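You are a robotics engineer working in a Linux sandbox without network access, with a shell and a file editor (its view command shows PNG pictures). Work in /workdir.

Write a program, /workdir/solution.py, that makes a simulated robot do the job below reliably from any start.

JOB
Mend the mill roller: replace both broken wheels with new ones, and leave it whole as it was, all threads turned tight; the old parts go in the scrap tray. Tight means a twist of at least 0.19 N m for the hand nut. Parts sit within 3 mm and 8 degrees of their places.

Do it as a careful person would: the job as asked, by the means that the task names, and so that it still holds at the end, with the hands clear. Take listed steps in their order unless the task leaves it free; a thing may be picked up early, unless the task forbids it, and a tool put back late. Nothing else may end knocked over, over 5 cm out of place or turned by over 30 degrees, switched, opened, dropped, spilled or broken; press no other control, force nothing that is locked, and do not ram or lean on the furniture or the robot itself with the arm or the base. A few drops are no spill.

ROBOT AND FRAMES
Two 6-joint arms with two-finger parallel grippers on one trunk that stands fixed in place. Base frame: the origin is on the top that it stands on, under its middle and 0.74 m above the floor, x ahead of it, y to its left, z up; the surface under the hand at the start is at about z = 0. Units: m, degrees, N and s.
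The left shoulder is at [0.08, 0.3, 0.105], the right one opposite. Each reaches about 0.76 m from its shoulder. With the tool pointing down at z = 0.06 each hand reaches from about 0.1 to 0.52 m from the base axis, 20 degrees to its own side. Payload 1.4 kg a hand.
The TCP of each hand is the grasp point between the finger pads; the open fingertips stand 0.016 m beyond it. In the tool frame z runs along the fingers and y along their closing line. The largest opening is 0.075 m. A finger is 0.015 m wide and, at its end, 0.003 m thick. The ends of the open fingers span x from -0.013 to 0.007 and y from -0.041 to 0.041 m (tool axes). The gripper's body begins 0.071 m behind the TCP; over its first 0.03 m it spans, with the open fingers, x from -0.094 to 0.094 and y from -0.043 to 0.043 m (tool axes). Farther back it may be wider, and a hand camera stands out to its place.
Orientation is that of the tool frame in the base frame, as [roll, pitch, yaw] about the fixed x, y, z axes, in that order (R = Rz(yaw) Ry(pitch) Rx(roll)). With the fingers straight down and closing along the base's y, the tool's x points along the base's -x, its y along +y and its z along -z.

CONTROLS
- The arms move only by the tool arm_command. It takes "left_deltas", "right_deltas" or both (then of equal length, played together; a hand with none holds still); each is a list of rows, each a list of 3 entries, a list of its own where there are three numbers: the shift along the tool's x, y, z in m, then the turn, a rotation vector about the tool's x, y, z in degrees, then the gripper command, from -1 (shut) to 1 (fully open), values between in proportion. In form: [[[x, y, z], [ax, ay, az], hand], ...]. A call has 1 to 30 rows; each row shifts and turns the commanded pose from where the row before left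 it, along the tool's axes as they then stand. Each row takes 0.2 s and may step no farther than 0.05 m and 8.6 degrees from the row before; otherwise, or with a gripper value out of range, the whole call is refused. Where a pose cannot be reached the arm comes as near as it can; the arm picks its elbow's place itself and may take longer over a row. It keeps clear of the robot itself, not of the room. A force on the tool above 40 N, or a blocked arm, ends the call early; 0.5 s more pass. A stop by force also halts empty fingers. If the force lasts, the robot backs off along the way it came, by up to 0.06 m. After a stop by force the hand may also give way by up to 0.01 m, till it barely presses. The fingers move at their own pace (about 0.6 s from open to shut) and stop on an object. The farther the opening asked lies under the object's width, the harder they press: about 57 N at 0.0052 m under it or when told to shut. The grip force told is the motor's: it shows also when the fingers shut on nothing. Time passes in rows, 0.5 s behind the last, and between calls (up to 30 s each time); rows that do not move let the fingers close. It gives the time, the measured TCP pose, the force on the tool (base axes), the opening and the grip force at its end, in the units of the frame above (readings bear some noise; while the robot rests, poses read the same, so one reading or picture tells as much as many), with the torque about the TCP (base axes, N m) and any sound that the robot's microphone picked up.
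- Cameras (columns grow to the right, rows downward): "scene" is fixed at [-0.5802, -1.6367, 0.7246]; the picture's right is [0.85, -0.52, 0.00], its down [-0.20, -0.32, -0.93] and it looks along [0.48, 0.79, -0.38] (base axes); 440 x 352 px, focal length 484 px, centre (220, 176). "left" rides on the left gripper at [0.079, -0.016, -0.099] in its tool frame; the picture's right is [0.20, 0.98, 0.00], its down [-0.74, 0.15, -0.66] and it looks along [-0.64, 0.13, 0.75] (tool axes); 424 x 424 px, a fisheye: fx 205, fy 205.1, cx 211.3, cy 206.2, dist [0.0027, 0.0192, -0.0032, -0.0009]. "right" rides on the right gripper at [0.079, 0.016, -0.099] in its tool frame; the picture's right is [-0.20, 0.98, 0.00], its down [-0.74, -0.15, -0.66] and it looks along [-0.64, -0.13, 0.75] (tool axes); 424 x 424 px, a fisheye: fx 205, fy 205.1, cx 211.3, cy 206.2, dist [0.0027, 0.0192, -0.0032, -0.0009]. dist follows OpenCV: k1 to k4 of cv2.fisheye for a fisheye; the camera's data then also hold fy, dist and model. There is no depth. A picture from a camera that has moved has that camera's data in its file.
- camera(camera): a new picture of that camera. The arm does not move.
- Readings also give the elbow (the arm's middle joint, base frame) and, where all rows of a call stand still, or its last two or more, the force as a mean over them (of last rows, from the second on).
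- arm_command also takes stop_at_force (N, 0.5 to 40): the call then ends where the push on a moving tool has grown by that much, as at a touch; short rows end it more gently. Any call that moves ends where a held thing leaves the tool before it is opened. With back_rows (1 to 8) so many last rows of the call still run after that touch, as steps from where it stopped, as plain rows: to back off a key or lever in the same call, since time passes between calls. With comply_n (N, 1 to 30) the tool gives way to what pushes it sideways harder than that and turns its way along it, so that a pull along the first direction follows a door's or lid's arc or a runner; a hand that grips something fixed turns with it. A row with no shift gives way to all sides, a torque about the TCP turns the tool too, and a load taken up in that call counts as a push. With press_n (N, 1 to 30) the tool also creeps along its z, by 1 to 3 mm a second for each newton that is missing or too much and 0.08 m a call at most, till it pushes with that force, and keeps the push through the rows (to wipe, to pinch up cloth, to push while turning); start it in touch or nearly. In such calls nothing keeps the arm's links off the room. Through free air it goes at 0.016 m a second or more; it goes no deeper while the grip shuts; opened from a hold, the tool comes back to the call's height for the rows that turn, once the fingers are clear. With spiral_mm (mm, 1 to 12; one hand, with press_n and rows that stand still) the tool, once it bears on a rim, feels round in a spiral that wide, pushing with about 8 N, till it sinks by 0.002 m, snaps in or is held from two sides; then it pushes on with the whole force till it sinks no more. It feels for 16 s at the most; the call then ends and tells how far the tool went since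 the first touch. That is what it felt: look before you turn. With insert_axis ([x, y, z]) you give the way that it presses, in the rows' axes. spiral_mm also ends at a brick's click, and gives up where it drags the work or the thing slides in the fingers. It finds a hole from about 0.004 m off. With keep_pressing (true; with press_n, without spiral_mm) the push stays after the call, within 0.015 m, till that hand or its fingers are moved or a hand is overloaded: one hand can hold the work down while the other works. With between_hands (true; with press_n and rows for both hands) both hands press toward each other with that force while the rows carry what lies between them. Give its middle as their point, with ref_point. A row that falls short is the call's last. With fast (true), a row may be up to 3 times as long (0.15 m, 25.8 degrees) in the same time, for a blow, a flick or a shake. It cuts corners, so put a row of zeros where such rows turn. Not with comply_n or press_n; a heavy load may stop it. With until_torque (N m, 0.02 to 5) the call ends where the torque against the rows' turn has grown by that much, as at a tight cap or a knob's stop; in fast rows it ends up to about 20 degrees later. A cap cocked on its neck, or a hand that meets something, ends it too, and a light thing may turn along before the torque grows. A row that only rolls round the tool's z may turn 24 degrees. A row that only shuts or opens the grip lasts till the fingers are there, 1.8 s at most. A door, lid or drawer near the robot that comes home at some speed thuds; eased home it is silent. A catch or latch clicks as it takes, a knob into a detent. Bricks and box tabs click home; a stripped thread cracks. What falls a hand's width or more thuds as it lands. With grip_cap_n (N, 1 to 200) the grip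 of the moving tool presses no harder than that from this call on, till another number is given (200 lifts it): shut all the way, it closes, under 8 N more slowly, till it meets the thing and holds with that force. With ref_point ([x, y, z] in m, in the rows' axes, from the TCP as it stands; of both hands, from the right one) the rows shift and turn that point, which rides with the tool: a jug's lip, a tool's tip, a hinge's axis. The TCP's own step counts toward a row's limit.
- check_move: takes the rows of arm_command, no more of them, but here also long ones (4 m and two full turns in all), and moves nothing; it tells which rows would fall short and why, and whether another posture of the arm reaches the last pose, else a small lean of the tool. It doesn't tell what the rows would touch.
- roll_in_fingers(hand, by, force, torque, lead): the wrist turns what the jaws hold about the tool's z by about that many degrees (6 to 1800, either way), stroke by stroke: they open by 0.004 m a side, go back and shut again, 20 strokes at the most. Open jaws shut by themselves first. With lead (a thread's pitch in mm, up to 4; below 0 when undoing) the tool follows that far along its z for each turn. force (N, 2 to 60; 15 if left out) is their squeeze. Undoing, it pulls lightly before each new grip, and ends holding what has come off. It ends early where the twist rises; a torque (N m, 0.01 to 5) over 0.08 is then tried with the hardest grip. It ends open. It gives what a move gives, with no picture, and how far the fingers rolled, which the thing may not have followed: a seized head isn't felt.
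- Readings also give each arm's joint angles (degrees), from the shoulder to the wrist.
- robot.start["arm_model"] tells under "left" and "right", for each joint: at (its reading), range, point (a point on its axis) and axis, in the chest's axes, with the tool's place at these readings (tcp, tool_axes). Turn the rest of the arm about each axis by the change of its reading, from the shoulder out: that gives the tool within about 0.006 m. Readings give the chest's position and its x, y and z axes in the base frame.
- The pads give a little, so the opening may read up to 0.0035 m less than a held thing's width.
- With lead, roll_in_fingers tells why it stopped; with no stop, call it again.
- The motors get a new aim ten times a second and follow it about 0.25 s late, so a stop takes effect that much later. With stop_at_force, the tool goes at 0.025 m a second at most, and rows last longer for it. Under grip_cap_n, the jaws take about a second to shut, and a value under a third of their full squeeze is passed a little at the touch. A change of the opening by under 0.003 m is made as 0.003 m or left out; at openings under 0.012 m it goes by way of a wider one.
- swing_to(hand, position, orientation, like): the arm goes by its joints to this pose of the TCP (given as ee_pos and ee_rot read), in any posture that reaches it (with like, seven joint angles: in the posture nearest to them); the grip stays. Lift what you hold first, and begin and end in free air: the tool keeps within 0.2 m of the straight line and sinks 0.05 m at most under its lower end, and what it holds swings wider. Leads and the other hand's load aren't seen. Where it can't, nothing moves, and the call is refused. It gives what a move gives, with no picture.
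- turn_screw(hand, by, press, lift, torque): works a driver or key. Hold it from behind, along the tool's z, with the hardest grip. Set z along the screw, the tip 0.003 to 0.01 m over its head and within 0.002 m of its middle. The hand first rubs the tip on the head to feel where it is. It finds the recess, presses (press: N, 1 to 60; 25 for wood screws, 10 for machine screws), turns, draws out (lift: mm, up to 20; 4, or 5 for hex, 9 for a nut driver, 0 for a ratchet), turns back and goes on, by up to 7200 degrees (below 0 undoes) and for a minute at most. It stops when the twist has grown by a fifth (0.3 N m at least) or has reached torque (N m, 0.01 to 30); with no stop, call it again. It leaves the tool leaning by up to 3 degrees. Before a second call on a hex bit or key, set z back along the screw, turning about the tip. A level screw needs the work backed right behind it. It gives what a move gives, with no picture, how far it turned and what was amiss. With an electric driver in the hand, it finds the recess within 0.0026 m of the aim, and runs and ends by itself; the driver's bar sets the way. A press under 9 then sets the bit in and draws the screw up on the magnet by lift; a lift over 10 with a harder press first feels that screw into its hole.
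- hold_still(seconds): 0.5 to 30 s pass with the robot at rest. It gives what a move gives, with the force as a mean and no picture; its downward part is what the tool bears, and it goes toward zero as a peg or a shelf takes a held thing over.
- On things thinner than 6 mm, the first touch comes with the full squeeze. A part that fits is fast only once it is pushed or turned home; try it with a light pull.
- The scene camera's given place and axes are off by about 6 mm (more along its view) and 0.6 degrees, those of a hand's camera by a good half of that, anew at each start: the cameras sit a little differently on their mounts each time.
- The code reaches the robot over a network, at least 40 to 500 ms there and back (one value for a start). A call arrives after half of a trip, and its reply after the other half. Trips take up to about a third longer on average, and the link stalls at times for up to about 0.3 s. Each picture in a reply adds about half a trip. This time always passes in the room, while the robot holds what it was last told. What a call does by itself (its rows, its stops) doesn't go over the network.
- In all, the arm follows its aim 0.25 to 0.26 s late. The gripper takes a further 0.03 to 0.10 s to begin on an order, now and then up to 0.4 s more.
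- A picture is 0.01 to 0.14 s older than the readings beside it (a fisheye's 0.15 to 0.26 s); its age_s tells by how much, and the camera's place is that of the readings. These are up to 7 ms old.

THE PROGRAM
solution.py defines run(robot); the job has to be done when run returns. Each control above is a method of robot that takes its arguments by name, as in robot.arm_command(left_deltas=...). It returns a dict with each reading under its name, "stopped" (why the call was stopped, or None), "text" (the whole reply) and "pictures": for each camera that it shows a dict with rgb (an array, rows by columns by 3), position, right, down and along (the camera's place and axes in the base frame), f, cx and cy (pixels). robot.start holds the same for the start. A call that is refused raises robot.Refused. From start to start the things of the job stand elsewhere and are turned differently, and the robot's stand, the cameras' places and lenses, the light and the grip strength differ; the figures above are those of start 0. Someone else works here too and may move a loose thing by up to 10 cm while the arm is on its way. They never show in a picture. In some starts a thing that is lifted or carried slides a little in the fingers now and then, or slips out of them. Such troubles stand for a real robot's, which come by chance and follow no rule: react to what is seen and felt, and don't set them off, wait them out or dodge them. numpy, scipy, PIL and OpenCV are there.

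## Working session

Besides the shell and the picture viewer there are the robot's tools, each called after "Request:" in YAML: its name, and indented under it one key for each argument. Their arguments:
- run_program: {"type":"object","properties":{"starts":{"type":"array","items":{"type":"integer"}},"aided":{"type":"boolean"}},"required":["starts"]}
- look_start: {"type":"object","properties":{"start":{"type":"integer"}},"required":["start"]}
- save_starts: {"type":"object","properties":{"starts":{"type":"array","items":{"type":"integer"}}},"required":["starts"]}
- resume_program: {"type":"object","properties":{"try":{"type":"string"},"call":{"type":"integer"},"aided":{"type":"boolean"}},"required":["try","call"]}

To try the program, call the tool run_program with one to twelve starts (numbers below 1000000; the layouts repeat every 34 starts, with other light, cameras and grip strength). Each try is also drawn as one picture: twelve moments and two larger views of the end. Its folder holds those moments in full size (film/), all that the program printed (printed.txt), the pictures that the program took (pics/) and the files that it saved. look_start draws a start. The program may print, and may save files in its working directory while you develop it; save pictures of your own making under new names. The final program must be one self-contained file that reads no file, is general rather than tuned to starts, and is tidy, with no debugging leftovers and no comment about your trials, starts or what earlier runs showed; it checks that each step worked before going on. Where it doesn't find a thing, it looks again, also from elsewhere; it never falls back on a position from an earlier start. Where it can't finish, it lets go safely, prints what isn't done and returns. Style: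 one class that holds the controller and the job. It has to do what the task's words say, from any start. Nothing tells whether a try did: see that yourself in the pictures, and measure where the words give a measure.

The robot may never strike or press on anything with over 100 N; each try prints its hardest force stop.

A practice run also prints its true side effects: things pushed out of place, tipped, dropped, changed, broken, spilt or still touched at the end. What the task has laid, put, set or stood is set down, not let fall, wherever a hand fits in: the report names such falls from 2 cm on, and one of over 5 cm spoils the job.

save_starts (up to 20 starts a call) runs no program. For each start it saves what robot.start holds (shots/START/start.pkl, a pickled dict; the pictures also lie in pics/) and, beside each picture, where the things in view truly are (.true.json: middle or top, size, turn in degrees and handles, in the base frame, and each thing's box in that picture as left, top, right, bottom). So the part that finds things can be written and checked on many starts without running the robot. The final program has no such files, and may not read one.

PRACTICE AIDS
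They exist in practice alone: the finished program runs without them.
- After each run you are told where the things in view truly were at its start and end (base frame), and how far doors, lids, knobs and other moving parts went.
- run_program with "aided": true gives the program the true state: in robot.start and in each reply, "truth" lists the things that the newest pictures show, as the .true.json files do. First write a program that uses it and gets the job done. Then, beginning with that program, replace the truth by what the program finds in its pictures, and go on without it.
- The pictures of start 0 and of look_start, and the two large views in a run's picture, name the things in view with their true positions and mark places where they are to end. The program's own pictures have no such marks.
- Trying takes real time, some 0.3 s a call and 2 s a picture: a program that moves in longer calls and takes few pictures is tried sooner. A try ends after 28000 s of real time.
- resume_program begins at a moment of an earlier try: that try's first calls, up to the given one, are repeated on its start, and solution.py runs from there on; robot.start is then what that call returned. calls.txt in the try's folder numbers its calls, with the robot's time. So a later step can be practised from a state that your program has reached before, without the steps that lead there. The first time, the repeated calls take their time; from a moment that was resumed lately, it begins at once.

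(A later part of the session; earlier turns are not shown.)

```bash
cd /workdir && cat src/cd_calibration.py src/d_space.py src/e_motion.py
```

```text
# ---------------------------------------------------------------- calibration

def seated_nuts(view, error):
    """Yields the poses of knobs that are seen at the height of the roller's hand nut."""
    camera, usable = true_camera(view, error), open_mask(view, error)
    blue = usable & is_blue(tints(view, wood_colour([view], error)))
    for contour in cv2.findContours(blue.astype(np.uint8), cv2.RETR_EXTERNAL, cv2.CHAIN_APPROX_NONE)[0]:
        rim = on_level(view, camera, contour[:, 0], NUT_SEAT + 0.022)
        middle, radius = cv2.minEnclosingCircle((rim[:, :2] / MM).astype(np.float32))
        if 16 < radius < 45 and len(rim) > 40:
            for height in (0, -0.02, 0.02):
                start = on_level(view, camera, pixels(view, camera, np.r_[MM * np.array(middle), NUT_SEAT + 0.022]),
                                 NUT_SEAT + 0.022 + height)
                pose = search_pose(view, camera, nut_outline, level_pose(start, 0, NUT_SEAT + height),
                                   MM * grid(around(9, 1.5), around(9, 1.5), around(7, 7)), around(36, 6), usable)
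                fit = fit_pose(view, camera, nut_outline, pose, [5, 5, 10, 2, 2, 5], usable)
                if fit.share > 0.6 and fit.good > 25:
                    yield fit.pose
                    break


def mount_error(views):
    """How the camera truly sits, from the open fingers, which stand alike in all the views."""
    view = SimpleNamespace(**{**vars(views[0]), "rgb": np.median([view.rgb for view in views], axis=0)})
    shifts = MM * grid(around(9, 1), around(9, 1), around(18, 3))
    seen = search_pose(view, view.mount, finger_outline, level_pose((0, 0)), shifts, [0], lens_mask(view))
    sight = (view, lambda x: true_mount(view, x), finger_outline, lens_mask(view))
    error = 0 * ERROR_SPREAD
    error[11:14] = -seen[0] / MM
    return fit_edges([sight], error, ERROR_SPREAD, (3, 2, 2), 0 * error).x, sight


def calibration(views):
    """The arm's errors and the poses of the roller and its nut, or None if the views don't bear them out."""
    error, finger_sight = mount_error(views)
    nut = next(seated_nuts(views[0], error), None)
    if nut is None:
        return None
    masks = [open_mask(view, error) for view in views]
    shifts = MM * grid(around(24, 4), around(24, 4), around(12, 12))
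    stand = search_pose(views[0], true_camera(views[0], error), stand_outline, level_pose(nut[0]), shifts,
                        around(88, 4), masks[0], blur=2)

    def stand_at(x):
        return nudged(levelled(stand, 0.0), np.r_[x[21:24], 0, 0, x[24]])

    def nut_at(x):
        return compose(stand_at(x), (MM * x[25:28] + NUT_SEAT * UP, about_z(x[28])))

    def sights(place, outline, count):
        return [(view, lambda x, view=view: compose(invert(place(x)), true_camera(view, x)), outline, mask)
                for view, mask in zip(views[:count], masks)]

    x = np.r_[error, 0, 0, stand[0][2] / MM, np.zeros(5)]
    offset = compose(invert(nut_at(x)), nut)
    x[25:] = *(offset[0] / MM), yaw_of(offset)
    prior = np.r_[np.zeros(28), x[28]]
    spread = np.r_[ERROR_SPREAD, 50, 50, 0.1, 10, 0.1, 0.1, 0.1, 10]
    for count, reaches in ((1, (6, 5, 3)), (4, (8, 6, 4)), (len(views), (8, 5, 3, 2))):
        fit = fit_edges([finger_sight, *sights(stand_at, stand_outline, count), *sights(nut_at, nut_outline, count)],
                        x, spread, reaches, prior)
        x = fit.x
    if min(fit.shares.get(tag, 0) for tag in ("plate", "flange", "nut")) < 0.6:
        return None
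    return x[:21], levelled(stand_at(x), 0.0), levelled(nut_at(x), NUT_SEAT)


# ---------------------------------------------------------------- the chart of the table top

CELL = 0.004
REACH = 0.68


def new_chart(centre):
    """What was last seen at each cell of the table's plane, and from where."""
    side = around(REACH, CELL)
    cells = (grid(side, side, [0.0]) + centre).reshape(len(side), len(side), 3)
    return SimpleNamespace(cells=cells, tint=0 * cells, eyes=cells + UP, seen=np.zeros(cells.shape[:2], bool))


def chart_value(chart, layer, points):
    index = np.rint((points[..., :2] - chart.cells[0, 0, :2]) / CELL).astype(int).clip(0, len(layer) - 1)
    return layer[index[..., 0], index[..., 1]]


def lifted_cells(chart, where, height):
    """Where the things that were seen at these cells lie, if they are this high."""
    cells, eyes = chart.cells[where], chart.eyes[where]
    return cells + (eyes - cells) * height / eyes[..., 2:]


def disc(radius):
    return (np.linalg.norm(grid(*[around(radius, CELL)] * 2), axis=1) <= radius).reshape(-1, len(around(radius, CELL)))


def note_view(chart, view, wood, hiders):
    """Enters a picture; hiders are the upright cylinders (centre, radius, bottom, top) in the way."""
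    eye = view.camera[0]
    shown = np.linalg.norm(chart.cells - eye, axis=-1) < 2.5 * eye[2]
    shown[shown] = within(view.usable, pixels(view, view.camera, chart.cells[shown]))
    for centre, *size in hiders:
        shown[shown] = ~behind(eye, chart.cells[shown], *size, centre[:2])
    chart.tint[shown] = sample(tints(view, wood), pixels(view, view.camera, chart.cells[shown]))
    chart.eyes[shown] = eye
    chart.seen |= shown


def update_distances(chart, known):
    """Each cell's distance from anything but bare table, and from big things that aren't known."""
    other = ndimage.binary_opening(chart.seen & ~is_table(chart.tint), np.ones((2, 2)))
    chart.bare = CELL * ndimage.distance_transform_edt(chart.seen & ~other)
    strange = other & ~known & ~is_red(chart.tint)
    core = CELL * ndimage.distance_transform_edt(strange) > 0.04
    big = ndimage.binary_dilation(core, np.ones((3, 3)), 18, strange)
    chart.open = CELL * ndimage.distance_transform_edt(~big) if big.any() else np.ones(big.shape)


def patches(chart, kind, known):
    """The places where the chart shows a lone patch of this part's colour and size, the likeliest first."""
    counted = chart.seen & ~known
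    inner, margin, outer = (disc(kind.radius + more) for more in (0, 0.018, 0.034))
    outer &= ~np.pad(margin, (len(outer) - len(margin)) // 2)

    def share(mask, kernel, least):
        hits, total = (cv2.filter2D(layer.astype(np.float32), -1, kernel.astype(np.float32))
                       for layer in (counted & mask, counted))
        return hits / np.maximum(total, least * kernel.sum())

    background = share(is_table(chart.tint) | is_red(chart.tint), outer, 0.3)
    score = cv2.GaussianBlur(share(kind.colour(chart.tint), inner, 0.7) + background - 1, (0, 0), 1)
    peaks = (score == ndimage.maximum_filter(score, 13)) & (score > 0.25) & (chart.open > 0)
    return list(lifted_cells(chart, peaks, 0.6 * kind.height)[np.argsort(-score[peaks])])


def tray_pose(chart):
    labels, count = ndimage.label(ndimage.binary_opening(chart.seen & is_red(chart.tint), np.ones((2, 2))))
    for label in range(1, count + 1):
        if (labels == label).sum() * CELL ** 2 > 0.01:
            foot, rim = (cv2.convexHull((lifted_cells(chart, labels == label, height)[:, :2] / MM).astype(np.float32))
                         for height in (0, TRAY[2]))
            middle, size, yaw = cv2.minAreaRect(cv2.intersectConvexConvex(foot, rim)[1])
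            if np.abs(MM * np.sort(size)[::-1] - 2 * np.array(TRAY[:2])).max() < 0.02:
                return level_pose(MM * np.array(middle), yaw + 90 * (size[0] < size[1]))
    return None


def hopper_pose(views, wood, centre):
    """The hopper has the table's colour; it is known by its rim, a square brighter than all around it."""
    side, near = around(0.95, 2 * CELL), around(0.22, 2 * CELL)
    cells = (grid(side, side, [HOPPER[1]]) + centre).reshape(len(side), len(side), 3)
    spots = [pixels(view, view.camera, cells) for view in views]
    shown = np.array([within(view.usable, uv) for view, uv in zip(views, spots)])[..., None]
    tint = (shown * [sample(tints(view, wood), uv) for view, uv in zip(views, spots)]).sum(0) / shown.sum(0).clip(1)
    wooden = (np.abs(tint[..., :2]).max(-1) < 0.2) & (tint[..., 2] > -0.6) & shown.any((0, -1))
    bright = (tint[..., 2] - np.abs(tint[..., 1])).clip(-1, 0.5)
    best = 0.14, None
    for yaw in range(0, 90, 4):
        beyond = [(grid(near, near, [0]) @ about_z(yaw + quarter))[:, 0].reshape(len(near), -1) - HOPPER[0]
                  for quarter in range(0, 360, 90)]
        steps = [-np.sign(beyond[k]) * (np.abs(beyond[k]) < 0.025) * (np.maximum(beyond[k - 1], beyond[k - 3]) < -0.02)
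                 for k in range(4)]
        inside = np.max(beyond, 0) < -0.01
        score = (np.min([cv2.filter2D(bright, -1, 2 * step / np.abs(step).sum()) for step in steps], 0)
                 - 2 * cv2.filter2D(1.0 - wooden, -1, inside / inside.sum()))
        if score.max() > best[0]:
            best = score.max(), level_pose(cells.reshape(-1, 3)[score.argmax()], yaw)
    return best[1]


# ---------------------------------------------------------------- room for the arm

# Spheres (x, y, z, radius in mm, tool axes) that cover a shut finger and the rest of the hand.
FINGER_SPHERES = MM * np.array([[4, 2, 14, 2], [-4, 2, 14, 2], [2, 3, 2, 4], [-14, 2, 2, 3], [0, 4, -12, 6],
                                [-26, 3, -12, 4], [-2, 8, -28, 8], [-38, 4, -26, 5], [-4, 14, -48, 11],
                                [-28, 8, -48, 11], [-50, 4, -44, 8], [-4, 14, -64, 11]])
BODY_SPHERES = MM * np.array([*([x, y, -86, 15] for x in (-79, -50, -20, 10, 35) for y in (-28, 0, 28)),
                              [-44, 0, -125, 45], [-44, 0, -170, 45], [45, 0, -125, 20], [72, 0, -150, 30]])
# The robot keeps the line of its upper arm out of these spheres round the right hand.
SELF_SPHERES = MM * np.array([[72, 20, -151, 81], [-5, -55, -62, 66], [-5, 55, -62, 66]])
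CAMERA_RADIUS = 0.022
LINK_RADIUS = 0.04
# How far an unknown thing may overhang its foot, by height; none stands higher than the last one.
OVERHANG = ((0.0, 0.14, 0.16, 0.2, 0.27, 0.3), (0.0, 0.07, 0.07, 0.0, 0.0, -0.1))


def block(pose, radius, top, half=(0.0, 0.0)):
    """An upright box with rounded corners that stands on the table."""
    return [*pose[0][:2], *pose[1][:2, 0], *half, radius, top]


def tray_walls(tray):
    return [block(compose(tray, level_pose(side * np.array(middle))), 0.002, TRAY[2], half) for side in (-1, 1)
            for middle, half in (((TRAY[0] - 0.002, 0), (0, TRAY[1])), ((0, TRAY[1] - 0.002), (TRAY[0], 0)))]


def block_distances(points, blocks):
    """The distance of each point from the nearest of the blocks."""
    x, y, cosine, sine, half_x, half_y, radius, top = np.array(blocks).T
    dx, dy = points[:, :1] - x, points[:, 1:2] - y
    aside = np.hypot(np.maximum(np.abs(cosine * dx + sine * dy) - half_x, 0),
                     np.maximum(np.abs(cosine * dy - sine * dx) - half_y, 0)) - radius
    above = points[:, 2:] - top
    return np.where((aside > 0) & (above > 0), np.hypot(aside, above), np.maximum(aside, above)).min(1)


POLE = [block(level_pose((0, 0)), 0.052, 0.06), block(level_pose((0, 0)), 0.045, 0.11),
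        block(level_pose((-0.07, 0)), 0.025, 1.0, (0.065, 0))]


# ---------------------------------------------------------------- the controller and the job

LIFT = 0.06
SURVEYS = ((0.16, 0), (0.24, 15), (0.13, -15), (0.2, 0))
HOVER = STUD_TOP + 0.012
ENTRY = SHAFT_TOP + 0.004
REGRASP = 30
GRIP_FORCE = 40
NUT_FORCE = 30
NUT_OPENING = 0.062
STROKES = 150
TIGHT = 0.45


class RollerRepair:
    """Does the job with one arm (self.hand), which it drives in true poses.

    A step that went wrong but can be tried again raises InterruptedError, one that can't RuntimeError.
    """

    def __init__(self, robot):
        self.robot = robot
        self.readings = robot.start
        self.arms = {}
        for self.hand in HANDS:
            mount = compose(invert(self.reading()), camera_pose(robot.start["pictures"][self.hand]))
            self.arms[self.hand] = SimpleNamespace(gap=FULL_GAP, mount=mount, error=0 * ERROR_SPREAD)
        self.roller = self.tray = self.hopper = self.chart = self.wood = self.held = None
        self.parts = [new_part(kind, seat) for kind, seat in PILE]
        self.parts += [new_part(NEW_WHEEL, seat) for kind, seat in reversed(PILE) if kind is OLD_WHEEL]
        self.barred, self.mirages = [], []

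    # ------------------------------------------------------------ motion

    @property
    def arm(self):
        return self.arms[self.hand]

    def read(self, name):
        return np.array(self.readings[f"{self.hand}_{name}"])

    def reading(self):
        return self.read("ee_pos"), Rotation.from_euler("xyz", self.read("ee_rot"), degrees=True).as_matrix()

    def tool(self):
        """The tool's true pose, as far as the calibration knows it."""
        return true_tool(self.hand, joint_angles(self.hand, self.reading()), self.arm.error)

    def motor_pose(self, pose):
        """What the readings show when the tool truly has this pose."""
        q = motor_angles(self.hand, pose, self.arm.error)
        if q is None:
            raise InterruptedError("a pose is out of reach")
        return arm_chain(self.hand, q)[3]

    def rows(self, steps):
        grip = float(np.clip(2 * self.arm.gap / FULL_GAP - 1, -1, 1))
        return [[list(map(float, shift)), list(map(float, spin)), grip] for shift, spin in steps]

    def send(self, steps, **options):
        """Plays (shift, turn) steps with the present opening; tells why they were stopped, if so."""
        rows = self.rows(steps)
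        for first in range(0, len(rows), 30):
            self.readings = self.robot.arm_command(**{f"{self.hand}_deltas": rows[first:first + 30]}, **options)
            stopped = self.readings["stopped"]
            if self.held and ("left the tool" in (stopped or "") or self.read("finger_gap") < 0.024):
                self.lose(self.held, "slipped out of the fingers")
            if stopped:
                return stopped
        return None

    def lose(self, part, how):
        """Notes that a part is not where it was thought to be, so that it will be looked for."""
        place = compose(self.tool(), part.hold)[0] if part is self.held else part.pose[0]
        if not part.exact:
            self.mirages.append(place)
        self.held, part.pose, part.last_place = None, None, place * [1, 1, 0]
        part.kind = HAND_NUT if part.kind.tilt else part.kind
        raise InterruptedError(f"the {part.kind.name} {how}")

    def path(self, poses, stride):
        """The poses, at most a stride apart, from the tool's present one through these."""
        corners = [self.tool(), *poses]
        return corners[:1] + [pose for ends in zip(corners, poses) for pose in sweep(self.hand, *ends, stride)]

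    def steps(self, poses, stride=0.03):
        path = [self.reading()] + [self.motor_pose(pose) for pose in self.path(poses, stride)[1:]]
        moves = [compose(invert(before), after) for before, after in zip(path, path[1:])]
        return [(shift, turn_vector(spin)) for shift, spin in moves]

    def move(self, *poses, stride=0.03, rest=0):
        """Moves through the poses, then stands still for rest rows; backs out if something holds the arm."""
        path = self.path(poses, stride)
        stopped = self.send(self.steps(poses, stride) + [STILL] * rest)
        out_of_reach = any("out of reach" in key for key in self.readings)
        if stopped or apart(self.tool(), poses[-1])[0] > (0.008 if out_of_reach else 0.025):
            self.barred.append(poses[-1])
            if not stopped and not out_of_reach:
                passed = path[:max(1, np.argmin([apart(self.tool(), pose)[0] for pose in path]))]
                self.send(self.steps(passed[:-7:-1], stride))
            raise InterruptedError(stopped or "the arm does not get to a pose")

    def rise(self, pose, height, **options):
        """Goes straight up from a pose; on the last stretch the hand leans outward if its joints need that."""
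        upright = [shifted(pose, (height - HOVER + ENTRY) * UP)] if height > HOVER - ENTRY else []
        self.move(*upright, self.eased(shifted(pose, height * UP)), **options)

    def settle(self, pose, tolerance=0.5 * MM, tries=3):
        """Takes out what friction and sag leave between the tool and the pose, unless something is in the way."""
        for _ in range(tries):
            distance, angle = apart(self.tool(), pose)
            if distance < tolerance and angle < tolerance / MM or np.linalg.norm(self.read("force")) > 16:
                break
            self.move(pose, rest=1)

    def press(self, force, rows=8, poses=(), **options):
        """Creeps straight down until the tool bears on something with this force, also on its way through poses."""
        way = compose(invert(self.reading()), self.motor_pose(shifted(self.tool(), -0.02 * UP)))[0]
        axis = (way / np.linalg.norm(way)).tolist()
        self.send(self.steps(poses) + [STILL] * rows, press_n=force, insert_axis=axis, **options)

    def fingers(self, gap, force=200):
        self.arm.gap = min(gap, FULL_GAP)
        self.send([STILL] * 2, grip_cap_n=force)
        return float(self.read("finger_gap"))

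    def eased(self, pose):
        """The pose, leaning outward by as little more as the arm's joints allow."""
        outward = about_z(azimuth(self.hand, pose[0]))
        poses = [(pose[0], outward @ about_y(-lean) @ outward.T @ pose[1]) for lean in range(0, 50, 2)]
        return max(poses, key=lambda leaning: min(4, joint_margin(motor_angles(self.hand, leaning, self.arm.error))))

    def perch(self, direction, radius, height, roll=0, lean=15):
        """A pose in the air, given round the arm's foot."""
        return self.eased((FOOT[self.hand] + about_z(direction) @ [radius, 0, height],
                           about_z(direction) @ about_y(-lean) @ about_z(roll) @ POINT_DOWN))

    # ------------------------------------------------------------ keeping clear

    def flat_blocks(self):
        return POLE + [block(self.roller, 0.003, PLATE[2], PLATE[:2]),
                       *(block(level_pose(FOOT[hand]), 0.012, 0.005, (0.036, 0.1)) for hand in HANDS)]

    def blocks(self, spare=()):
        """The known obstacles, without the parts or the roller that are to be touched."""
        def counts(thing):
            return not any(thing is other for other in spare)

        blocks = self.flat_blocks()
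        blocks += [block(level_pose(FOOT[hand]), *(0.05, 0.145) if hand == self.hand else (0.08, 1.0))
                   for hand in HANDS]
        if counts(self.roller):
            blocks += [block(self.roller, 0.012, STUD_TOP), block(self.roller, 0.029, PILE[-1][1])]
        if self.tray is not None:
            blocks += tray_walls(self.tray)
        if self.hopper is not None:
            blocks += [block(self.hopper, 0.01, HOPPER[1], [HOPPER[0] - 0.015] * 2)]
        return blocks + [block(part.pose, part.kind.radius, part.pose[0][2] + part.kind.height) for part in self.parts
                         if part.pose is not None and part is not self.held and counts(part)
                         and (counts(self.roller) or not self.is_mounted(part))]

    def is_mounted(self, part):
        return (part is not self.held and part.pose is not None
                and np.linalg.norm((part.pose[0] - self.roller[0])[:2]) < 0.008)

    def is_seated(self, part):
        return self.is_mounted(part) and part.pose[0][2] < part.seat + 0.004

    def risk(self, pose, blocks, gap=None, berth=0.025):
        """Grows as the arm comes near its joint limits, itself, known obstacles or big unknown things."""
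        q = motor_angles(self.hand, pose, self.arm.error)
        margin = joint_margin(q)
        if margin < 1:
            return math.inf
        shoulder, elbow, wrist, read = arm_chain(self.hand, q)
        finger = FINGER_SPHERES + [0, (self.read("finger_gap") if gap is None else gap) / 2, 0, 0]
        spheres = [[*self.arm.mount[0], CAMERA_RADIUS], *BODY_SPHERES, *finger, *finger * [1, -1, 1, 1]]
        if self.held:
            points = ring(self.held.kind.radius - 0.004, 8)[0] + 0.004 * UP
            spheres += [[*self.held.hold[0] + self.held.hold[1] @ point, 0.004] for point in points]
        spheres = np.array(spheres)
        links = np.concatenate([np.linspace(shoulder, elbow, 5)[3:], np.linspace(elbow, wrist, 4)[1:]])
        points = np.concatenate([pose[0] + spheres[:, :3] @ pose[1].T, links])
        radii = np.r_[spheres[:, 3], [LINK_RADIUS] * len(links)]
        over_table = (points[:, 2] - radii)[:1 + len(BODY_SPHERES)].min()
        known = min((block_distances(points, blocks) - radii).min(), over_table)
        unknown = (chart_value(self.chart, self.chart.open, points) - radii
                   - np.interp(points[:, 2] - radii / 2, *OVERHANG)).min()
        centres = read[0] + SELF_SPHERES[:, :3] * [1, INWARD[self.hand], 1] @ read[1].T
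        own = (np.linalg.norm(centres - np.linspace(shoulder, elbow, 14)[:, None], axis=-1) - SELF_SPHERES[:, 3]).min()
        barred = any(distance < 0.02 and angle < 12 for distance, angle in map(partial(apart, pose), self.barred))
        return (max(0, 8 - margin) ** 2 / 16 + (max(0, berth - known) / 0.01) ** 2 + max(0, 1 - unknown / 0.02) ** 2
                + 2 * max(0, 2.5 - own / 0.01) ** 2 + 50 * barred + 1000 * (known < 0 or own < -0.003))

    def travel(self, goal, rest=2):
        """Goes to the goal by the quickest of the safe ways over a few poses above both ends."""
        nodes, blocks = [self.tool(), goal], self.blocks()
        for pose in nodes[:2]:
            direction, radius = azimuth(self.hand, pose[0]), np.linalg.norm((pose[0] - FOOT[self.hand])[:2])
            nodes += [shifted(pose, rise * UP) for rise in (0.05, 0.215 - pose[0][2]) if rise > 0.02]
            nodes += [self.perch(direction, reach, height)
                      for reach in (0.17, 0.3, min(radius, 0.42)) for height in (0.13, 0.235)]
        nodes = nodes[:2] + [pose for pose in nodes[2:] if self.risk(pose, blocks) < 1000]

        def least(a, b):
            distance, angle = apart(nodes[a], nodes[b])
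            return max(distance / 0.03, angle / 7.5)

        queue, done = [(0.0, 0.0, True, [0])], set()
        while queue:
            _, cost, checked, path = heapq.heappop(queue)
            if path[-1] in done:
                continue
            if not checked:
                poses = sweep(self.hand, nodes[path[-2]], nodes[path[-1]], 0.02)
                cost += sum(0.67 + 2 * self.risk(pose, blocks, berth=0.04) for pose in poses) + 0.5
                if cost < math.inf:
                    heapq.heappush(queue, (cost + least(path[-1], 1), cost, True, path))
            elif path[-1] == 1:
                return self.move(*(nodes[index] for index in path[1:]), rest=rest)
            else:
                done.add(path[-1])
                for index in set(range(len(nodes))) - done:
                    bound = cost + least(path[-1], index) + least(index, 1)
                    heapq.heappush(queue, (bound, cost, False, path + [index]))
        raise InterruptedError("no way leads to a pose")

    def strain(self, pose, blocks, gap, lift):
        """How bad a place to work at this is, with the way up from it."""
        roll = wrap(heading_of(pose) - azimuth(self.hand, pose[0]))
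        if abs(roll) > 115:
            return math.inf
        return (roll / 40) ** 2 + sum(self.risk(shifted(pose, rise * UP), blocks, gap) for rise in (0, lift))
```

```bash
cd /workdir && cat src/f_seeing.py
```

```text
    # ------------------------------------------------------------ seeing

    def look(self):
        picture = self.robot.camera(camera=self.hand)["pictures"][self.hand]
        q = joint_angles(self.hand, compose(camera_pose(picture), invert(self.arm.mount)))
        view = SimpleNamespace(hand=self.hand, q=q, mount=self.arm.mount, gap=float(self.read("finger_gap")),
                               rgb=np.asarray(picture["rgb"], np.uint8), dist=np.array(picture["dist"]),
                               centre=np.array([picture["cx"], picture["cy"]]),
                               focal=np.array([picture["f"], picture["fy"]]))
        view.camera, view.usable = true_camera(view, self.arm.error), open_mask(view, self.arm.error)
        return view

    def look_from(self, pose):
        self.move(pose, rest=2)
        return self.look()

    def note(self, view):
        """Enters a picture in the chart, except where the roller, the robot or a held part hides the table."""
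        hiders = [(self.roller[0], 0.034, 0, ROLLER_TOP), (np.zeros(2), 0.055, 0, 0.11),
                  (np.array([-0.03, 0]), 0.05, 0, 0.3),
                  *((FOOT[hand], 0.055, 0, 0.16 if hand == self.hand else 0.3) for hand in HANDS)]
        if self.held:
            foot, kind = compose(self.tool(), self.held.hold)[0], self.held.kind
            hiders.append((foot, kind.radius + 0.004, foot[2] - 0.003, foot[2] + kind.height + 0.003))
        note_view(self.chart, view, self.wood, hiders)
        update_distances(self.chart, self.covered(self.flat_blocks()))
        return view

    def covered(self, blocks):
        return block_distances(self.chart.cells.reshape(-1, 3), blocks).reshape(self.chart.seen.shape) < 0

    def raise_arms(self):
        """Straight up first and with shut fingers: a hand may start close beside something tall."""
        for self.hand in HANDS:
            position = self.tool()[0]
            direction, radius = azimuth(self.hand, position), np.linalg.norm((position - FOOT[self.hand])[:2])
            self.fingers(0.015)
            self.move(*(self.perch(direction, radius, height, lean=0) for height in (0.18, 0.24, 0.3)), rest=1)
            self.move(self.perch(direction, 0.18, 0.3))
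            self.fingers(FULL_GAP)
        return True

    def stow(self):
        self.move(self.perch(azimuth(self.hand, self.tool()[0]), 0.2, 0.32),
                  self.perch(-45 * INWARD[self.hand], 0.28, 0.32))

    def find_roller(self):
        """Looks round with both hands for the hand nut, and calibrates the nearer arm above it."""
        for direction, radius, height in ((30, 0.17, 0.245), (65, 0.14, 0.245), (0, 0.14, 0.245), (100, 0.18, 0.245),
                                          (45, 0.28, 0.26), (-45, 0.2, 0.3)):
            for hand in HANDS[::-1]:
                self.hand = hand
                view = self.look_from(self.perch(direction * INWARD[hand], radius, height))
                for place, _ in seated_nuts(view, self.arm.error):
                    working, self.hand = sorted(HANDS, key=lambda side: np.linalg.norm(place - FOOT[side]))
                    if np.linalg.norm((place - FOOT[working])[:2]) < 0.42:
                        self.stow()
                        self.hand = working
                        if self.calibrate(place):
                            return True
        raise RuntimeError("the roller was not found")

    def calibrate(self, place):
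        direction, radius = azimuth(self.hand, place), np.linalg.norm((place - FOOT[self.hand])[:2])
        self.move(self.perch(direction, max(radius, 0.14), 0.245))
        views = [self.look_from(self.perch(direction + aside, max(radius + farther, 0.125), height, roll, lean))
                 for aside, farther, height, roll, lean in (
                     (0, 0, 0.225, 0, 17), (0, 0, 0.225, 45, 19), (0, 0, 0.225, 70, 22), (0, 0.03, 0.225, 0, 15),
                     (0, 0, 0.225, -45, 19), (0, 0, 0.225, -70, 22), (-25, -0.06, 0.225, 0, 27),
                     (0, -0.05, 0.25, 0, 35), (25, -0.06, 0.225, 0, 27))]
        found = calibration([views[index] for index in (0, 1, 4, 3, 2, 5, 6, 7, 8)])
        if found is None:
            return False
        self.arm.error, self.roller, nut = found
        for part in self.parts[:len(PILE)]:
            part.pose = nut if part.kind is HAND_NUT else levelled(self.roller, part.seat)
        self.wood, self.chart = wood_colour(views, self.arm.error), new_chart(FOOT[self.hand])
        for view in views:
            view.camera, view.usable = true_camera(view, self.arm.error), open_mask(view, self.arm.error)
            self.note(view)
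        return True

    def survey(self, radius, offset):
        """Looks over all of the table within reach, except where there is no room for the hand."""
        directions = [INWARD[self.hand] * (angle + offset) for angle in (-65, -30, 5, 40, 75, 110)]
        present = azimuth(self.hand, self.tool()[0])
        if abs(directions[0] - present) > abs(directions[-1] - present):
            directions.reverse()
        views = [view for view in (self.look_over(direction, radius) for direction in directions) if view]
        if views and self.hopper is None:
            self.hopper = hopper_pose(views, self.wood, FOOT[self.hand])

    def look_over(self, direction, radius):
        pose = self.perch(direction, radius, 0.235)
        if self.risk(pose, self.blocks()) >= 8:
            return None
        self.travel(pose)
        view = self.note(self.look())
        self.tray = tray_pose(self.chart) or self.tray
        return view

    def sightings(self, part, ignored=()):
        """Places in the chart that look like this part and that no other part accounts for."""
        others = [other.pose[0] for other in self.parts if other.kind is part.kind and other.pose is not None
                  and other is not part and other is not self.held]
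        return [place for place in patches(self.chart, part.kind, self.covered(self.flat_blocks()))
                if np.linalg.norm(place - FOOT[self.hand]) < 0.62
                and all(np.linalg.norm((place - other)[:2]) > 0.035 for other in [*others, *ignored])]

    def find(self, part):
        """Finds where a part lies, unless that is known: near its last place, else by looking round."""
        if part.pose is not None:
            return
        self.fingers(FULL_GAP)
        last = part.last_place
        if last is not None:
            if np.linalg.norm(last - self.roller[0]) < 0.06:
                part.pose, part.exact = self.seen_on_shaft(part), True
                if part.pose is not None:
                    return
            self.look_over(azimuth(self.hand, last), np.clip(np.linalg.norm(last - FOOT[self.hand]) - 0.08, 0.16, 0.36))
        for attempt, survey in enumerate((*SURVEYS, None)):
            places = self.sightings(part, self.mirages if attempt < 2 else ())
            near = [place for place in places if last is None or np.linalg.norm(place - last) < 0.15]
            if near or places and attempt > 0:
                part.pose, part.exact = level_pose((near or places)[0]), False
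                return
            if survey:
                self.survey(*survey)
        raise RuntimeError(f"a {part.kind.name} was not found")

    def examine(self, view, outline, pose, shifts, swing, spread, alike=(0,)):
        """The exact pose of a part that lies within these shifts and this swing of a pose, or None.

        Of the turns at which it looks alike, the one at which its bore fits too is taken.
        """
        pose = search_pose(view, view.camera, outline, pose, shifts, around(swing, 3), view.usable)
        fit = max((fit_pose(view, view.camera, outline, compose(pose, level_pose((0, 0), angle)), spread, view.usable)
                   for angle in alike), key=lambda fit: fit.good)
        return fit.pose if fit.share > 0.5 and fit.good > 20 else None

    def locate(self, view, kind, pose, span, swing, spread=(3, 3, 3, 1, 1, 3)):
        """The exact pose of a part that stands level near this pose, or None."""
        shifts = grid(around(span, 1.2 * MM), around(span, 1.2 * MM), [0])
        return self.examine(view, kind.outline, pose, shifts, swing, spread, alike_turns(kind))

    def locate_anew(self, view, part):
        """The exact pose of a loose part whose place is known only roughly, or None; the nut may have fallen over."""
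        places = [place for place in self.sightings(part) if np.linalg.norm(place - part.pose[0]) < 0.04]
        pose = level_pose((places or part.pose)[0])
        if part.kind.colour is is_blue:
            part.kind, pose = nut_posture(view, self.wood, pose[0])
        return self.locate(view, part.kind, pose, 0.01, 6 if part.kind.tilt else part.kind.period / 2)

    def seen_hold(self, part):
        """How a picture shows the part to sit in the fingers, where it may have slid along the pads."""
        shifts = grid(around(7 * MM, 1.2 * MM), [0], around(7 * MM, 1.2 * MM)) @ part.hold[1]
        pose = self.examine(self.look(), part.kind.close_outline, compose(self.tool(), part.hold), shifts, 6,
                            (2, 2, 2, 2, 2, 3))
        return part.hold if pose is None else compose(invert(self.tool()), pose)

    def seen_on_shaft(self, part):
        """The pose in which the part is seen on the shaft, on its seat or caught higher up, or None."""
        radius = np.linalg.norm(self.roller[0] - FOOT[self.hand])
        self.travel(self.perch(azimuth(self.hand, self.roller[0]), radius, 0.21))
        view, kind = self.look(), part.kind
        shifts = MM * grid(around(3, 1.5), around(3, 1.5), np.arange(0, (STUD_TOP - part.seat) / MM + 1, 2))
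        pose = self.examine(view, kind.close_outline, levelled(self.roller, part.seat), shifts, kind.period / 2,
                            (2, 2, 2, 2, 2, 3), alike_turns(kind))
        if pose is not None and pose[0][2] < part.seat + 0.004 and kind is not HAND_NUT:
            return levelled(self.roller, part.seat)
        return pose and levelled(pose)
```

```bash
cd /workdir && cat src/g_job.py
```

```text
    # ------------------------------------------------------------ taking and putting

    def opening(self, kind):
        return min(kind.width + 0.019, FULL_GAP)

    def shaft_lift(self, height):
        """How far a part has to stay level on its way from this height off the shaft."""
        return max(ENTRY - height, 0.02)

    def grasps(self, kind, pose, blocks, lift):
        """The strain of each way (heading, lean) to hold a part at this pose, the easiest first."""
        return sorted((cost + self.strain(grasp(kind, pose, *way), blocks, self.opening(kind), lift), *way)
                      for cost, *way in ways_to_hold(kind, pose, azimuth(self.hand, pose[0])))

    def mountings(self, part, hold):
        """The strain of each tool pose that seats a part which is held like this, the easiest first."""
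        blocks, gap = self.blocks([self.roller, part]), self.opening(part.kind)
        tools = [compose(level_pose(self.roller[0], yaw_of(self.roller) + quarter, part.seat), invert(hold))
                 for quarter in range(0, 360, 15 if part.kind is HAND_NUT else 90)]
        lift = self.shaft_lift(part.seat)
        return sorted(((self.strain(tool, blocks, gap, lift), tool) for tool in tools), key=lambda pair: pair[0])

    def best_grasp(self, part, to_mount):
        """The heading and lean that suit both the part's place and, if it can be, the roller."""
        mounted = self.is_mounted(part)
        blocks = self.blocks([part, self.roller] if mounted else [part])
        lift = self.shaft_lift(part.pose[0][2]) if mounted else LIFT
        best = (math.inf,)
        for strain, heading, lean in self.grasps(part.kind, part.pose, blocks, lift):
            if strain >= best[0]:
                break
            if to_mount:
                hold = compose(invert(grasp(part.kind, part.pose, heading, lean)), part.pose)
                strain += min(self.mountings(part, hold)[0][0], REGRASP)
            best = min(best, (strain, heading, lean))
        if best[0] >= 1000:
            self.lose(part, "can't be reached")
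        return best[1:]

    def seize(self, part, pose, lift):
        """Goes down to this grasp from above it, shuts the fingers on the part and lifts it."""
        kind = part.kind
        aim = shifted(pose, 0.0045 * UP) if kind.on_ledge else pose
        self.move(aim, stride=0.012, rest=1)
        self.settle(aim)
        if apart(self.tool(), aim)[0] > 0.004:
            self.barred.append(aim)
        else:
            if kind.on_ledge:
                self.fingers(kind.width + 0.007)
                self.press(2, rows=5)
                part.pose = shifted(part.pose, np.clip((self.tool()[0] - pose[0])[2], -0.004, 0.004) * UP)
            if abs(self.fingers(0, GRIP_FORCE) - kind.width) < 0.004:
                self.take(part)
            else:
                self.fingers(self.opening(kind))
        self.rise(pose, lift, stride=0.012, rest=1)
        if not self.held:
            self.lose(part, "was missed by the fingers")

    def take(self, part):
        """Notes how a part sits in the shut fingers, which have drawn it to their middle."""
        position, axes = compose(invert(self.tool()), part.pose)
        self.held, part.hold = part, (position * [1, 0, 1], axes)

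    def take_off(self, part, to_mount):
        """Draws the topmost part off the shaft."""
        lift = HOVER - part.pose[0][2]
        pose = grasp(part.kind, part.pose, *self.best_grasp(part, to_mount))
        above = self.eased(shifted(pose, lift * UP))
        self.fingers(self.opening(part.kind))
        self.travel(above, rest=1)
        self.settle(above, MM)
        self.seize(part, pose, lift)

    def pick(self, part, to_mount):
        """Takes a loose part, aiming by a picture from above it and another from close by."""
        self.fingers(self.opening(part.kind))
        for height in (LIFT, LIFT / 2):
            way = self.best_grasp(part, to_mount and part.exact and not part.kind.tilt)
            self.travel(shifted(grasp(part.kind, part.pose, *way), height * UP))
            view = self.note(self.look())
            pose = self.locate(view, part.kind, part.pose, 0.006, 6) if part.exact else None
            if height == LIFT and (pose is None or pose[0][2] < -0.006):
                pose = self.locate_anew(view, part)
            if pose is None:
                self.lose(part, "is not where it was")
            part.pose, part.exact = levelled(pose), True
        self.seize(part, grasp(part.kind, part.pose, *way), LIFT)
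        if part.kind.tilt and abs(way[1]) > 30:
            part.kind, part.hold = NUT_ON_SIDE, tipped(part.kind, part.hold, way[1])

    def take_up(self, part, to_mount):
        if not self.is_mounted(part):
            self.pick(part, to_mount)
        elif part.kind is HAND_NUT:
            self.unscrew(part)
        else:
            self.take_off(part, to_mount)

    def let_go(self, height):
        """Opens the fingers round a part that stands at this height."""
        part, self.held = self.held, None
        part.pose, part.exact = levelled(compose(self.tool(), part.hold), height), not part.kind.tilt
        part.kind = HAND_NUT if part.kind.tilt else part.kind
        self.fingers(float(self.read("finger_gap")) + 0.014)

    def easiest_tool(self, place):
        """The strain and tool pose of the easiest way to stand the held part at this place.

        A fallen nut is laid across the arm's reach, where the wrist can lean far to take it again.
        """
        kind, hold, blocks = self.held.kind, self.held.hold, self.blocks()
        usual = azimuth(self.hand, place) - heading_of(compose(level_pose(place), invert(hold)))
        options = []
        for roll in (-85, 85) if kind.tilt else around(90, 15):
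            pose = place, about_z(usual + roll)
            tool = compose(pose, invert(hold))
            retaking = self.grasps(kind, pose, blocks, LIFT)[0][0] if kind.tilt else 0
            options.append((self.strain(tool, blocks, self.opening(kind), LIFT) + retaking, tool))
        return min(options, key=lambda option: option[0])

    def set_down(self, tool, floor):
        self.move(shifted(tool, 0.009 * UP), stride=0.015, rest=1)
        self.settle(shifted(tool, 0.009 * UP), 2 * MM, 1)
        self.press(4)
        self.let_go(floor)
        self.rise(self.tool(), 0.05)

    def is_free(self, place):
        others = [part.pose[0] for part in self.parts if part.pose is not None and part is not self.held]
        return (chart_value(self.chart, self.chart.bare, place) > self.held.kind.radius + 0.018
                and all(np.linalg.norm((place - other)[:2]) > 0.085 for other in others))

    def park(self):
        """Stands the held part on a bare piece of the table."""
        for _ in range(6):
            home = azimuth(self.hand, self.roller[0])
            places = sorted((((radius - 0.27) / 0.06) ** 2 + ((direction - home) / 50) ** 2, direction, radius)
                            for direction, radius in grid(around(130, 5), np.arange(0.18, 0.46, 0.02)))
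            best = (math.inf,)
            for cost, direction, radius in places:
                place = FOOT[self.hand] + about_z(direction) @ [radius, 0, 0]
                if cost < best[0] and self.is_free(place):
                    strain, tool = self.easiest_tool(place)
                    crowding = max(0, 1 - chart_value(self.chart, self.chart.bare, place) / 0.07) * 4
                    best = min(best, (cost + 2 * strain + crowding, place, tool), key=lambda option: option[0])
            if best[0] >= 1000:
                self.survey(0.2, 15)
                continue
            _, place, tool = best
            self.travel(shifted(tool, LIFT * UP))
            self.note(self.look())
            if self.is_free(place):
                return self.set_down(tool, 0.0)
        raise RuntimeError("there is no room on the table")

    def scrap(self):
        """Lays the held wheel in the empty half of the tray."""
        for survey in SURVEYS:
            if self.tray is not None:
                halves = [self.tray[0] + side * 0.035 * self.tray[1][:, 0] + TRAY_FLOOR * UP for side in (-1, 1)]
                options = [(*self.easiest_tool(place), place) for place in halves if self.is_tray_floor(place)]
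                if options:
                    _, tool, place = min(options, key=lambda option: option[0])
                    self.travel(shifted(tool, LIFT * UP))
                    self.note(self.look())
                    if self.is_tray_floor(place):
                        return self.set_down(tool, TRAY_FLOOR)
            self.survey(*survey)
        raise RuntimeError("no room in the scrap tray was found")

    def is_tray_floor(self, place):
        points = place + np.concatenate([ring(radius, 16)[0] for radius in (0.012, 0.02, 0.03)])
        return is_red(chart_value(self.chart, self.chart.tint, points)).mean() > 0.8

    def is_in_tray(self, part):
        return self.tray is not None and (np.abs(compose(invert(self.tray), part.pose)[0][:2]) < TRAY[:2]).all()

    def hover_over_shaft(self, part, doubted):
        """Holds the part over the shaft; False if it has to be taken anew.

        The hold as it was taken is truer than its picture, unless that differs much or the hold is doubted.
        """
        for _ in range(3):
            strain, seated = self.mountings(part, part.hold)[0]
            if strain >= REGRASP:
                return False
            self.travel(self.eased(shifted(seated, (HOVER - part.seat) * UP)))
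            hold = self.seen_hold(part)
            distance, angle = apart(hold, part.hold)
            if distance < 0.0035 and angle < 6 and not doubted:
                return True
            part.hold, doubted = hold, False
        return False

    def height_of(self, part):
        return compose(self.tool(), part.hold)[0][2]

    def slide_on(self, part):
        """Slides the held part down the shaft to its seat; False if it has to be taken anew."""
        for twist in (0, 3, -3):
            if not self.hover_over_shaft(part, twist != 0):
                return False
            seated = swung(self.mountings(part, part.hold)[0][1], self.roller[0], twist)
            self.settle(shifted(seated, (HOVER - 0.006 - part.seat) * UP), 0.8 * MM)
            over_square = shifted(seated, (ENTRY - part.seat) * UP)
            self.move(over_square, stride=0.008, rest=1)
            self.settle(over_square, tries=2)
            self.press(6, rows=10)
            if self.height_of(part) > SHAFT_TOP - 0.005:
                self.press(8, rows=4, spiral_mm=3)
            if self.height_of(part) < SHAFT_TOP - 0.005:
                if self.height_of(part) > part.seat + 0.008:
                    self.move(shifted(seated, 0.005 * UP), stride=0.01, rest=1)
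                self.press(6)
                if self.height_of(part) < part.seat + 0.003:
                    self.let_go(part.seat)
                    part.pose = levelled(self.roller, part.seat)
                    self.rise(self.tool(), HOVER - part.seat, stride=0.02)
                    return True
            self.rise(self.tool(), HOVER - self.height_of(part), stride=0.012)
        return False

    # ------------------------------------------------------------ the hand nut

    def free_swing(self, tool, rise):
        """The widest range of headings through which this tool pose can be swung round the shaft."""
        blocks = self.blocks([self.roller])
        headings = azimuth(self.hand, self.roller[0]) + around(85, 2.5)
        poses = [swung(tool, self.roller[0], heading - heading_of(tool)) for heading in headings]
        free = [max(self.risk(shifted(pose, lift * UP), blocks, NUT_OPENING) for lift in (0, rise)) < 4
                for pose in poses]
        return max((headings[run][[0, -1]] for run in ndimage.find_objects(ndimage.label(free)[0])),
                   key=np.ptp, default=headings[[0, 0]])

    def nut_range(self):
        """The lean and the headings between which the hand can best turn the nut."""
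        options = []
        for lean in LEANS[LEANS.index(10):]:
            swings = [self.free_swing(grasp(HAND_NUT, level_pose(self.roller[0], 0, NUT_SEAT), heading, lean), 0.015)
                      for heading in (0, 36)]
            low, high = max(swing[0] for swing in swings), min(swing[1] for swing in swings)
            options.append((high - low - 2 * abs(lean - 15), lean, low, high))
        _, lean, low, high = max(options)
        if high - low < 37:
            raise RuntimeError("there is no room to turn the hand nut")
        return lean, low, high

    def nut_grasp(self, nut, lean, near):
        """The grasp whose heading is nearest to this one; the nut is held along a lobe or against one."""
        return grasp(HAND_NUT, nut.pose, near + wrap(yaw_of(nut.pose) - near, 36), lean)

    def swing(self, angle, lead=0.0):
        """The poses of the tool on its way round the shaft, along a thread of this lead."""
        return [shifted(swung(self.tool(), self.roller[0], part), part / 360 * lead * UP)
                for part in np.linspace(0, angle, 2 + int(abs(angle) / 7.2))[1:]]

    def sight_nut(self, nut):
        """Takes the nut's turn and height on its thread from a picture, and refines the shaft's place by it."""
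        pose = self.locate(self.look(), HAND_NUT, nut.pose, 0.0024, 18, (1, 1, 1.5, 0.5, 0.5, 5))
        if pose is not None:
            shift = 0.2 * (pose[0] - self.roller[0]) * [1, 1, 0]
            self.roller = shifted(self.roller, shift)
            for part in filter(self.is_mounted, self.parts):
                part.pose = shifted(part.pose, shift)
            nut.pose = level_pose(self.roller[0], yaw_of(pose), np.clip(pose[0][2], NUT_SEAT, STUD_TOP))

    def grip_nut(self, nut, lean, near):
        """Swings the open fingers round the nut to this heading or so, and shuts them on it."""
        aim = self.nut_grasp(nut, lean, near)
        self.move(*self.swing(self.turn_left(heading_of(aim)))[:-1], aim, rest=2)
        self.sight_nut(nut)
        self.settle(self.nut_grasp(nut, lean, heading_of(aim)), 1.2 * MM, 2)
        if abs(self.fingers(0, NUT_FORCE) - HAND_NUT.width) > 0.005:
            self.leave_nut()
            self.lose(nut, "was missed by the fingers")

    def turn_nut(self, nut, angle, rest=0, **options):
        """Turns the gripped nut along its thread; tells why it was stopped, if so."""
        start = self.tool()
        stopped = self.send(self.steps(self.swing(angle, PITCH)) + [STILL] * rest, **options)
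        turned = angle + wrap(heading_of(self.tool()) - heading_of(start) - angle)
        nut.pose = level_pose(self.roller[0], yaw_of(nut.pose) + turned, nut.pose[0][2] + turned / 360 * PITCH)
        return stopped

    def turn_left(self, heading):
        """The turn from the tool's heading to this one."""
        return wrap(heading - heading_of(self.tool()))

    def nut_is_free(self):
        """Pulls lightly at the gripped nut; if the thread holds, the hand comes back."""
        start, pulled = self.tool()[0][2], 0.0
        for pull in (0.005, 0.004, 0.004):
            self.send(self.steps([shifted(self.tool(), pull * UP)]) + [STILL] * 2)
            pulled += pull
            risen, force = self.tool()[0][2] - start, -self.read("force")[2]
            if risen > 0.55 * pulled and force < 8:
                return True
            if risen < 0.45 * pulled and force > 8:
                break
        if risen > 0.005:
            return True
        self.move(shifted(self.tool(), -pulled * UP))
        return False

    def reach_nut(self, nut, lean):
        """Brings the open fingers down round the nut from above."""
        pose = self.nut_grasp(nut, lean, azimuth(self.hand, self.roller[0]))
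        self.fingers(NUT_OPENING)
        if np.linalg.norm((self.tool()[0] - pose[0])[:2]) > 0.02:
            above = self.eased(shifted(pose, 0.035 * UP))
            self.travel(above)
            self.settle(above, MM)
            self.move(pose, stride=0.012)

    def leave_nut(self):
        self.fingers(NUT_OPENING)
        self.move(*self.swing(self.turn_left(azimuth(self.hand, self.roller[0]))))
        self.rise(self.tool(), 0.04, stride=0.015)

    def unscrew(self, nut):
        lean, low, high = self.nut_range()
        self.reach_nut(nut, lean)
        for _ in range(STROKES):
            self.grip_nut(nut, lean, low + 18)
            self.turn_nut(nut, self.turn_left(high), rest=1)
            hold = compose(invert(self.tool()), nut.pose)
            if nut.pose[0][2] > NUT_SEAT + 0.005 and self.nut_is_free():
                nut.pose = compose(self.tool(), hold)
                self.take(nut)
                return self.rise(self.tool(), 0.015, stride=0.01)
            self.fingers(NUT_OPENING)
        raise RuntimeError("the hand nut does not come off")

    def start_thread(self, nut):
        """Sets the held nut on the stud and turns it until the thread holds it; it takes only when well centred."""
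        for attempt, offset in enumerate([np.zeros(3), *ring(0.0015, 4)[0]]):
            if not self.hover_over_shaft(nut, attempt == 2):
                return False
            centre = self.roller[0] + offset
            level = compose(level_pose(centre, 0, STUD_TOP), invert(nut.hold))
            low, high = self.free_swing(level, 0.008)
            poses = [swung(level, centre, heading - heading_of(level))
                     for heading in np.linspace(high, low, 2 + int((high - low) / 20))]
            self.move(shifted(poses[0], 0.008 * UP), rest=1)
            self.settle(shifted(poses[0], 0.004 * UP))
            self.press(4)
            for pose in poses[1:]:
                self.press(4, rows=2, poses=[shifted(pose, (self.tool()[0] - pose[0]) * UP)])
            nut.pose = level_pose(self.roller[0], yaw_of(compose(self.tool(), nut.hold)), STUD_TOP)
            if not self.nut_is_free():
                self.held = None
                return True
            self.rise(self.tool(), 0.004)
        return False

    def tighten(self, nut):
        """Runs the nut down its thread and turns it on until it takes well over the twist asked for."""
        lean, low, high = self.nut_range()
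        self.reach_nut(nut, lean)
        running = [0.1]
        for _ in range(STROKES):
            self.grip_nut(nut, lean, high - 18)
            if not self.turn_nut(nut, self.turn_left(low), rest=1, until_torque=0.2):
                running.append(self.read("ft_torque")[2])
            elif nut.pose[0][2] < NUT_SEAT + 0.003:
                self.fingers(0)
                while self.turn_left(low) < -3:
                    self.turn_nut(nut, -3, rest=2)
                    if self.read("ft_torque")[2] > max(np.median(running), 0.1) + TIGHT:
                        return self.leave_nut()
            self.fingers(NUT_OPENING)
        raise RuntimeError("the hand nut does not get tight")

    # ------------------------------------------------------------ the job

    def take_stock(self):
        """Looks over the table for the new wheels, the tray and whatever stands in the way."""
        self.survey(*SURVEYS[0])
        for part in self.parts:
            self.find(part)
        return True

    def remove(self, part):
        """Takes a part off the roller, and lays it in the tray or on the table."""
        if not self.held:
            self.find(part)
            if part.kind is OLD_WHEEL and self.is_in_tray(part):
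                return True
            self.take_up(part, False)
        (self.scrap if part.kind is OLD_WHEEL else self.park)()
        return True

    def mount(self, part):
        """Puts a part on the roller; if it had fallen over or doesn't go on, it is set down to be taken anew."""
        self.find(part)
        if not self.is_seated(part):
            if not self.held:
                self.take_up(part, True)
            if part.kind.tilt or not (self.start_thread if part.kind is HAND_NUT else self.slide_on)(part):
                self.park()
                return False
        if part.kind is HAND_NUT:
            self.tighten(part)
        return True

    def withdraw(self):
        """Sets down what is still held, and takes the hand up and away from the work."""
        if self.held:
            self.park()
        self.fingers(FULL_GAP)
        if self.roller is not None:
            self.travel(self.perch(azimuth(self.hand, self.roller[0]), 0.18, 0.28))
        return True

    def persist(self, step):
        """Tries a step until it tells that it is done; False if it can't be done."""
        for _ in range(12):
            try:
                if step():
                    return True
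            except (InterruptedError, self.robot.Refused) as trouble:
                print(f"Trying again: {trouble}")
            except RuntimeError as trouble:
                print(f"Giving up: {trouble}")
                break
        return False

    def mend(self):
        pile, new_wheels = self.parts[:len(PILE)], self.parts[len(PILE):]
        rebuilt = sorted([part for part in pile if part.kind is not OLD_WHEEL] + new_wheels, key=lambda part: part.seat)
        tasks = [("raise the arms", self.raise_arms), ("find the roller", self.find_roller),
                 ("find the new wheels", self.take_stock),
                 *((f"take off the {part.kind.name}", partial(self.remove, part)) for part in pile),
                 *((f"put on the {part.kind.name}", partial(self.mount, part)) for part in rebuilt)]
        while tasks and self.persist(tasks[0][1]):
            del tasks[0]
        left = [name for name, _ in tasks] + ([] if self.persist(self.withdraw) else ["take the hand clear"])
        print(f"Not done: {', '.join(left)}." if left else "The roller is mended.")


def run(robot):
    RollerRepair(robot).mend()
```

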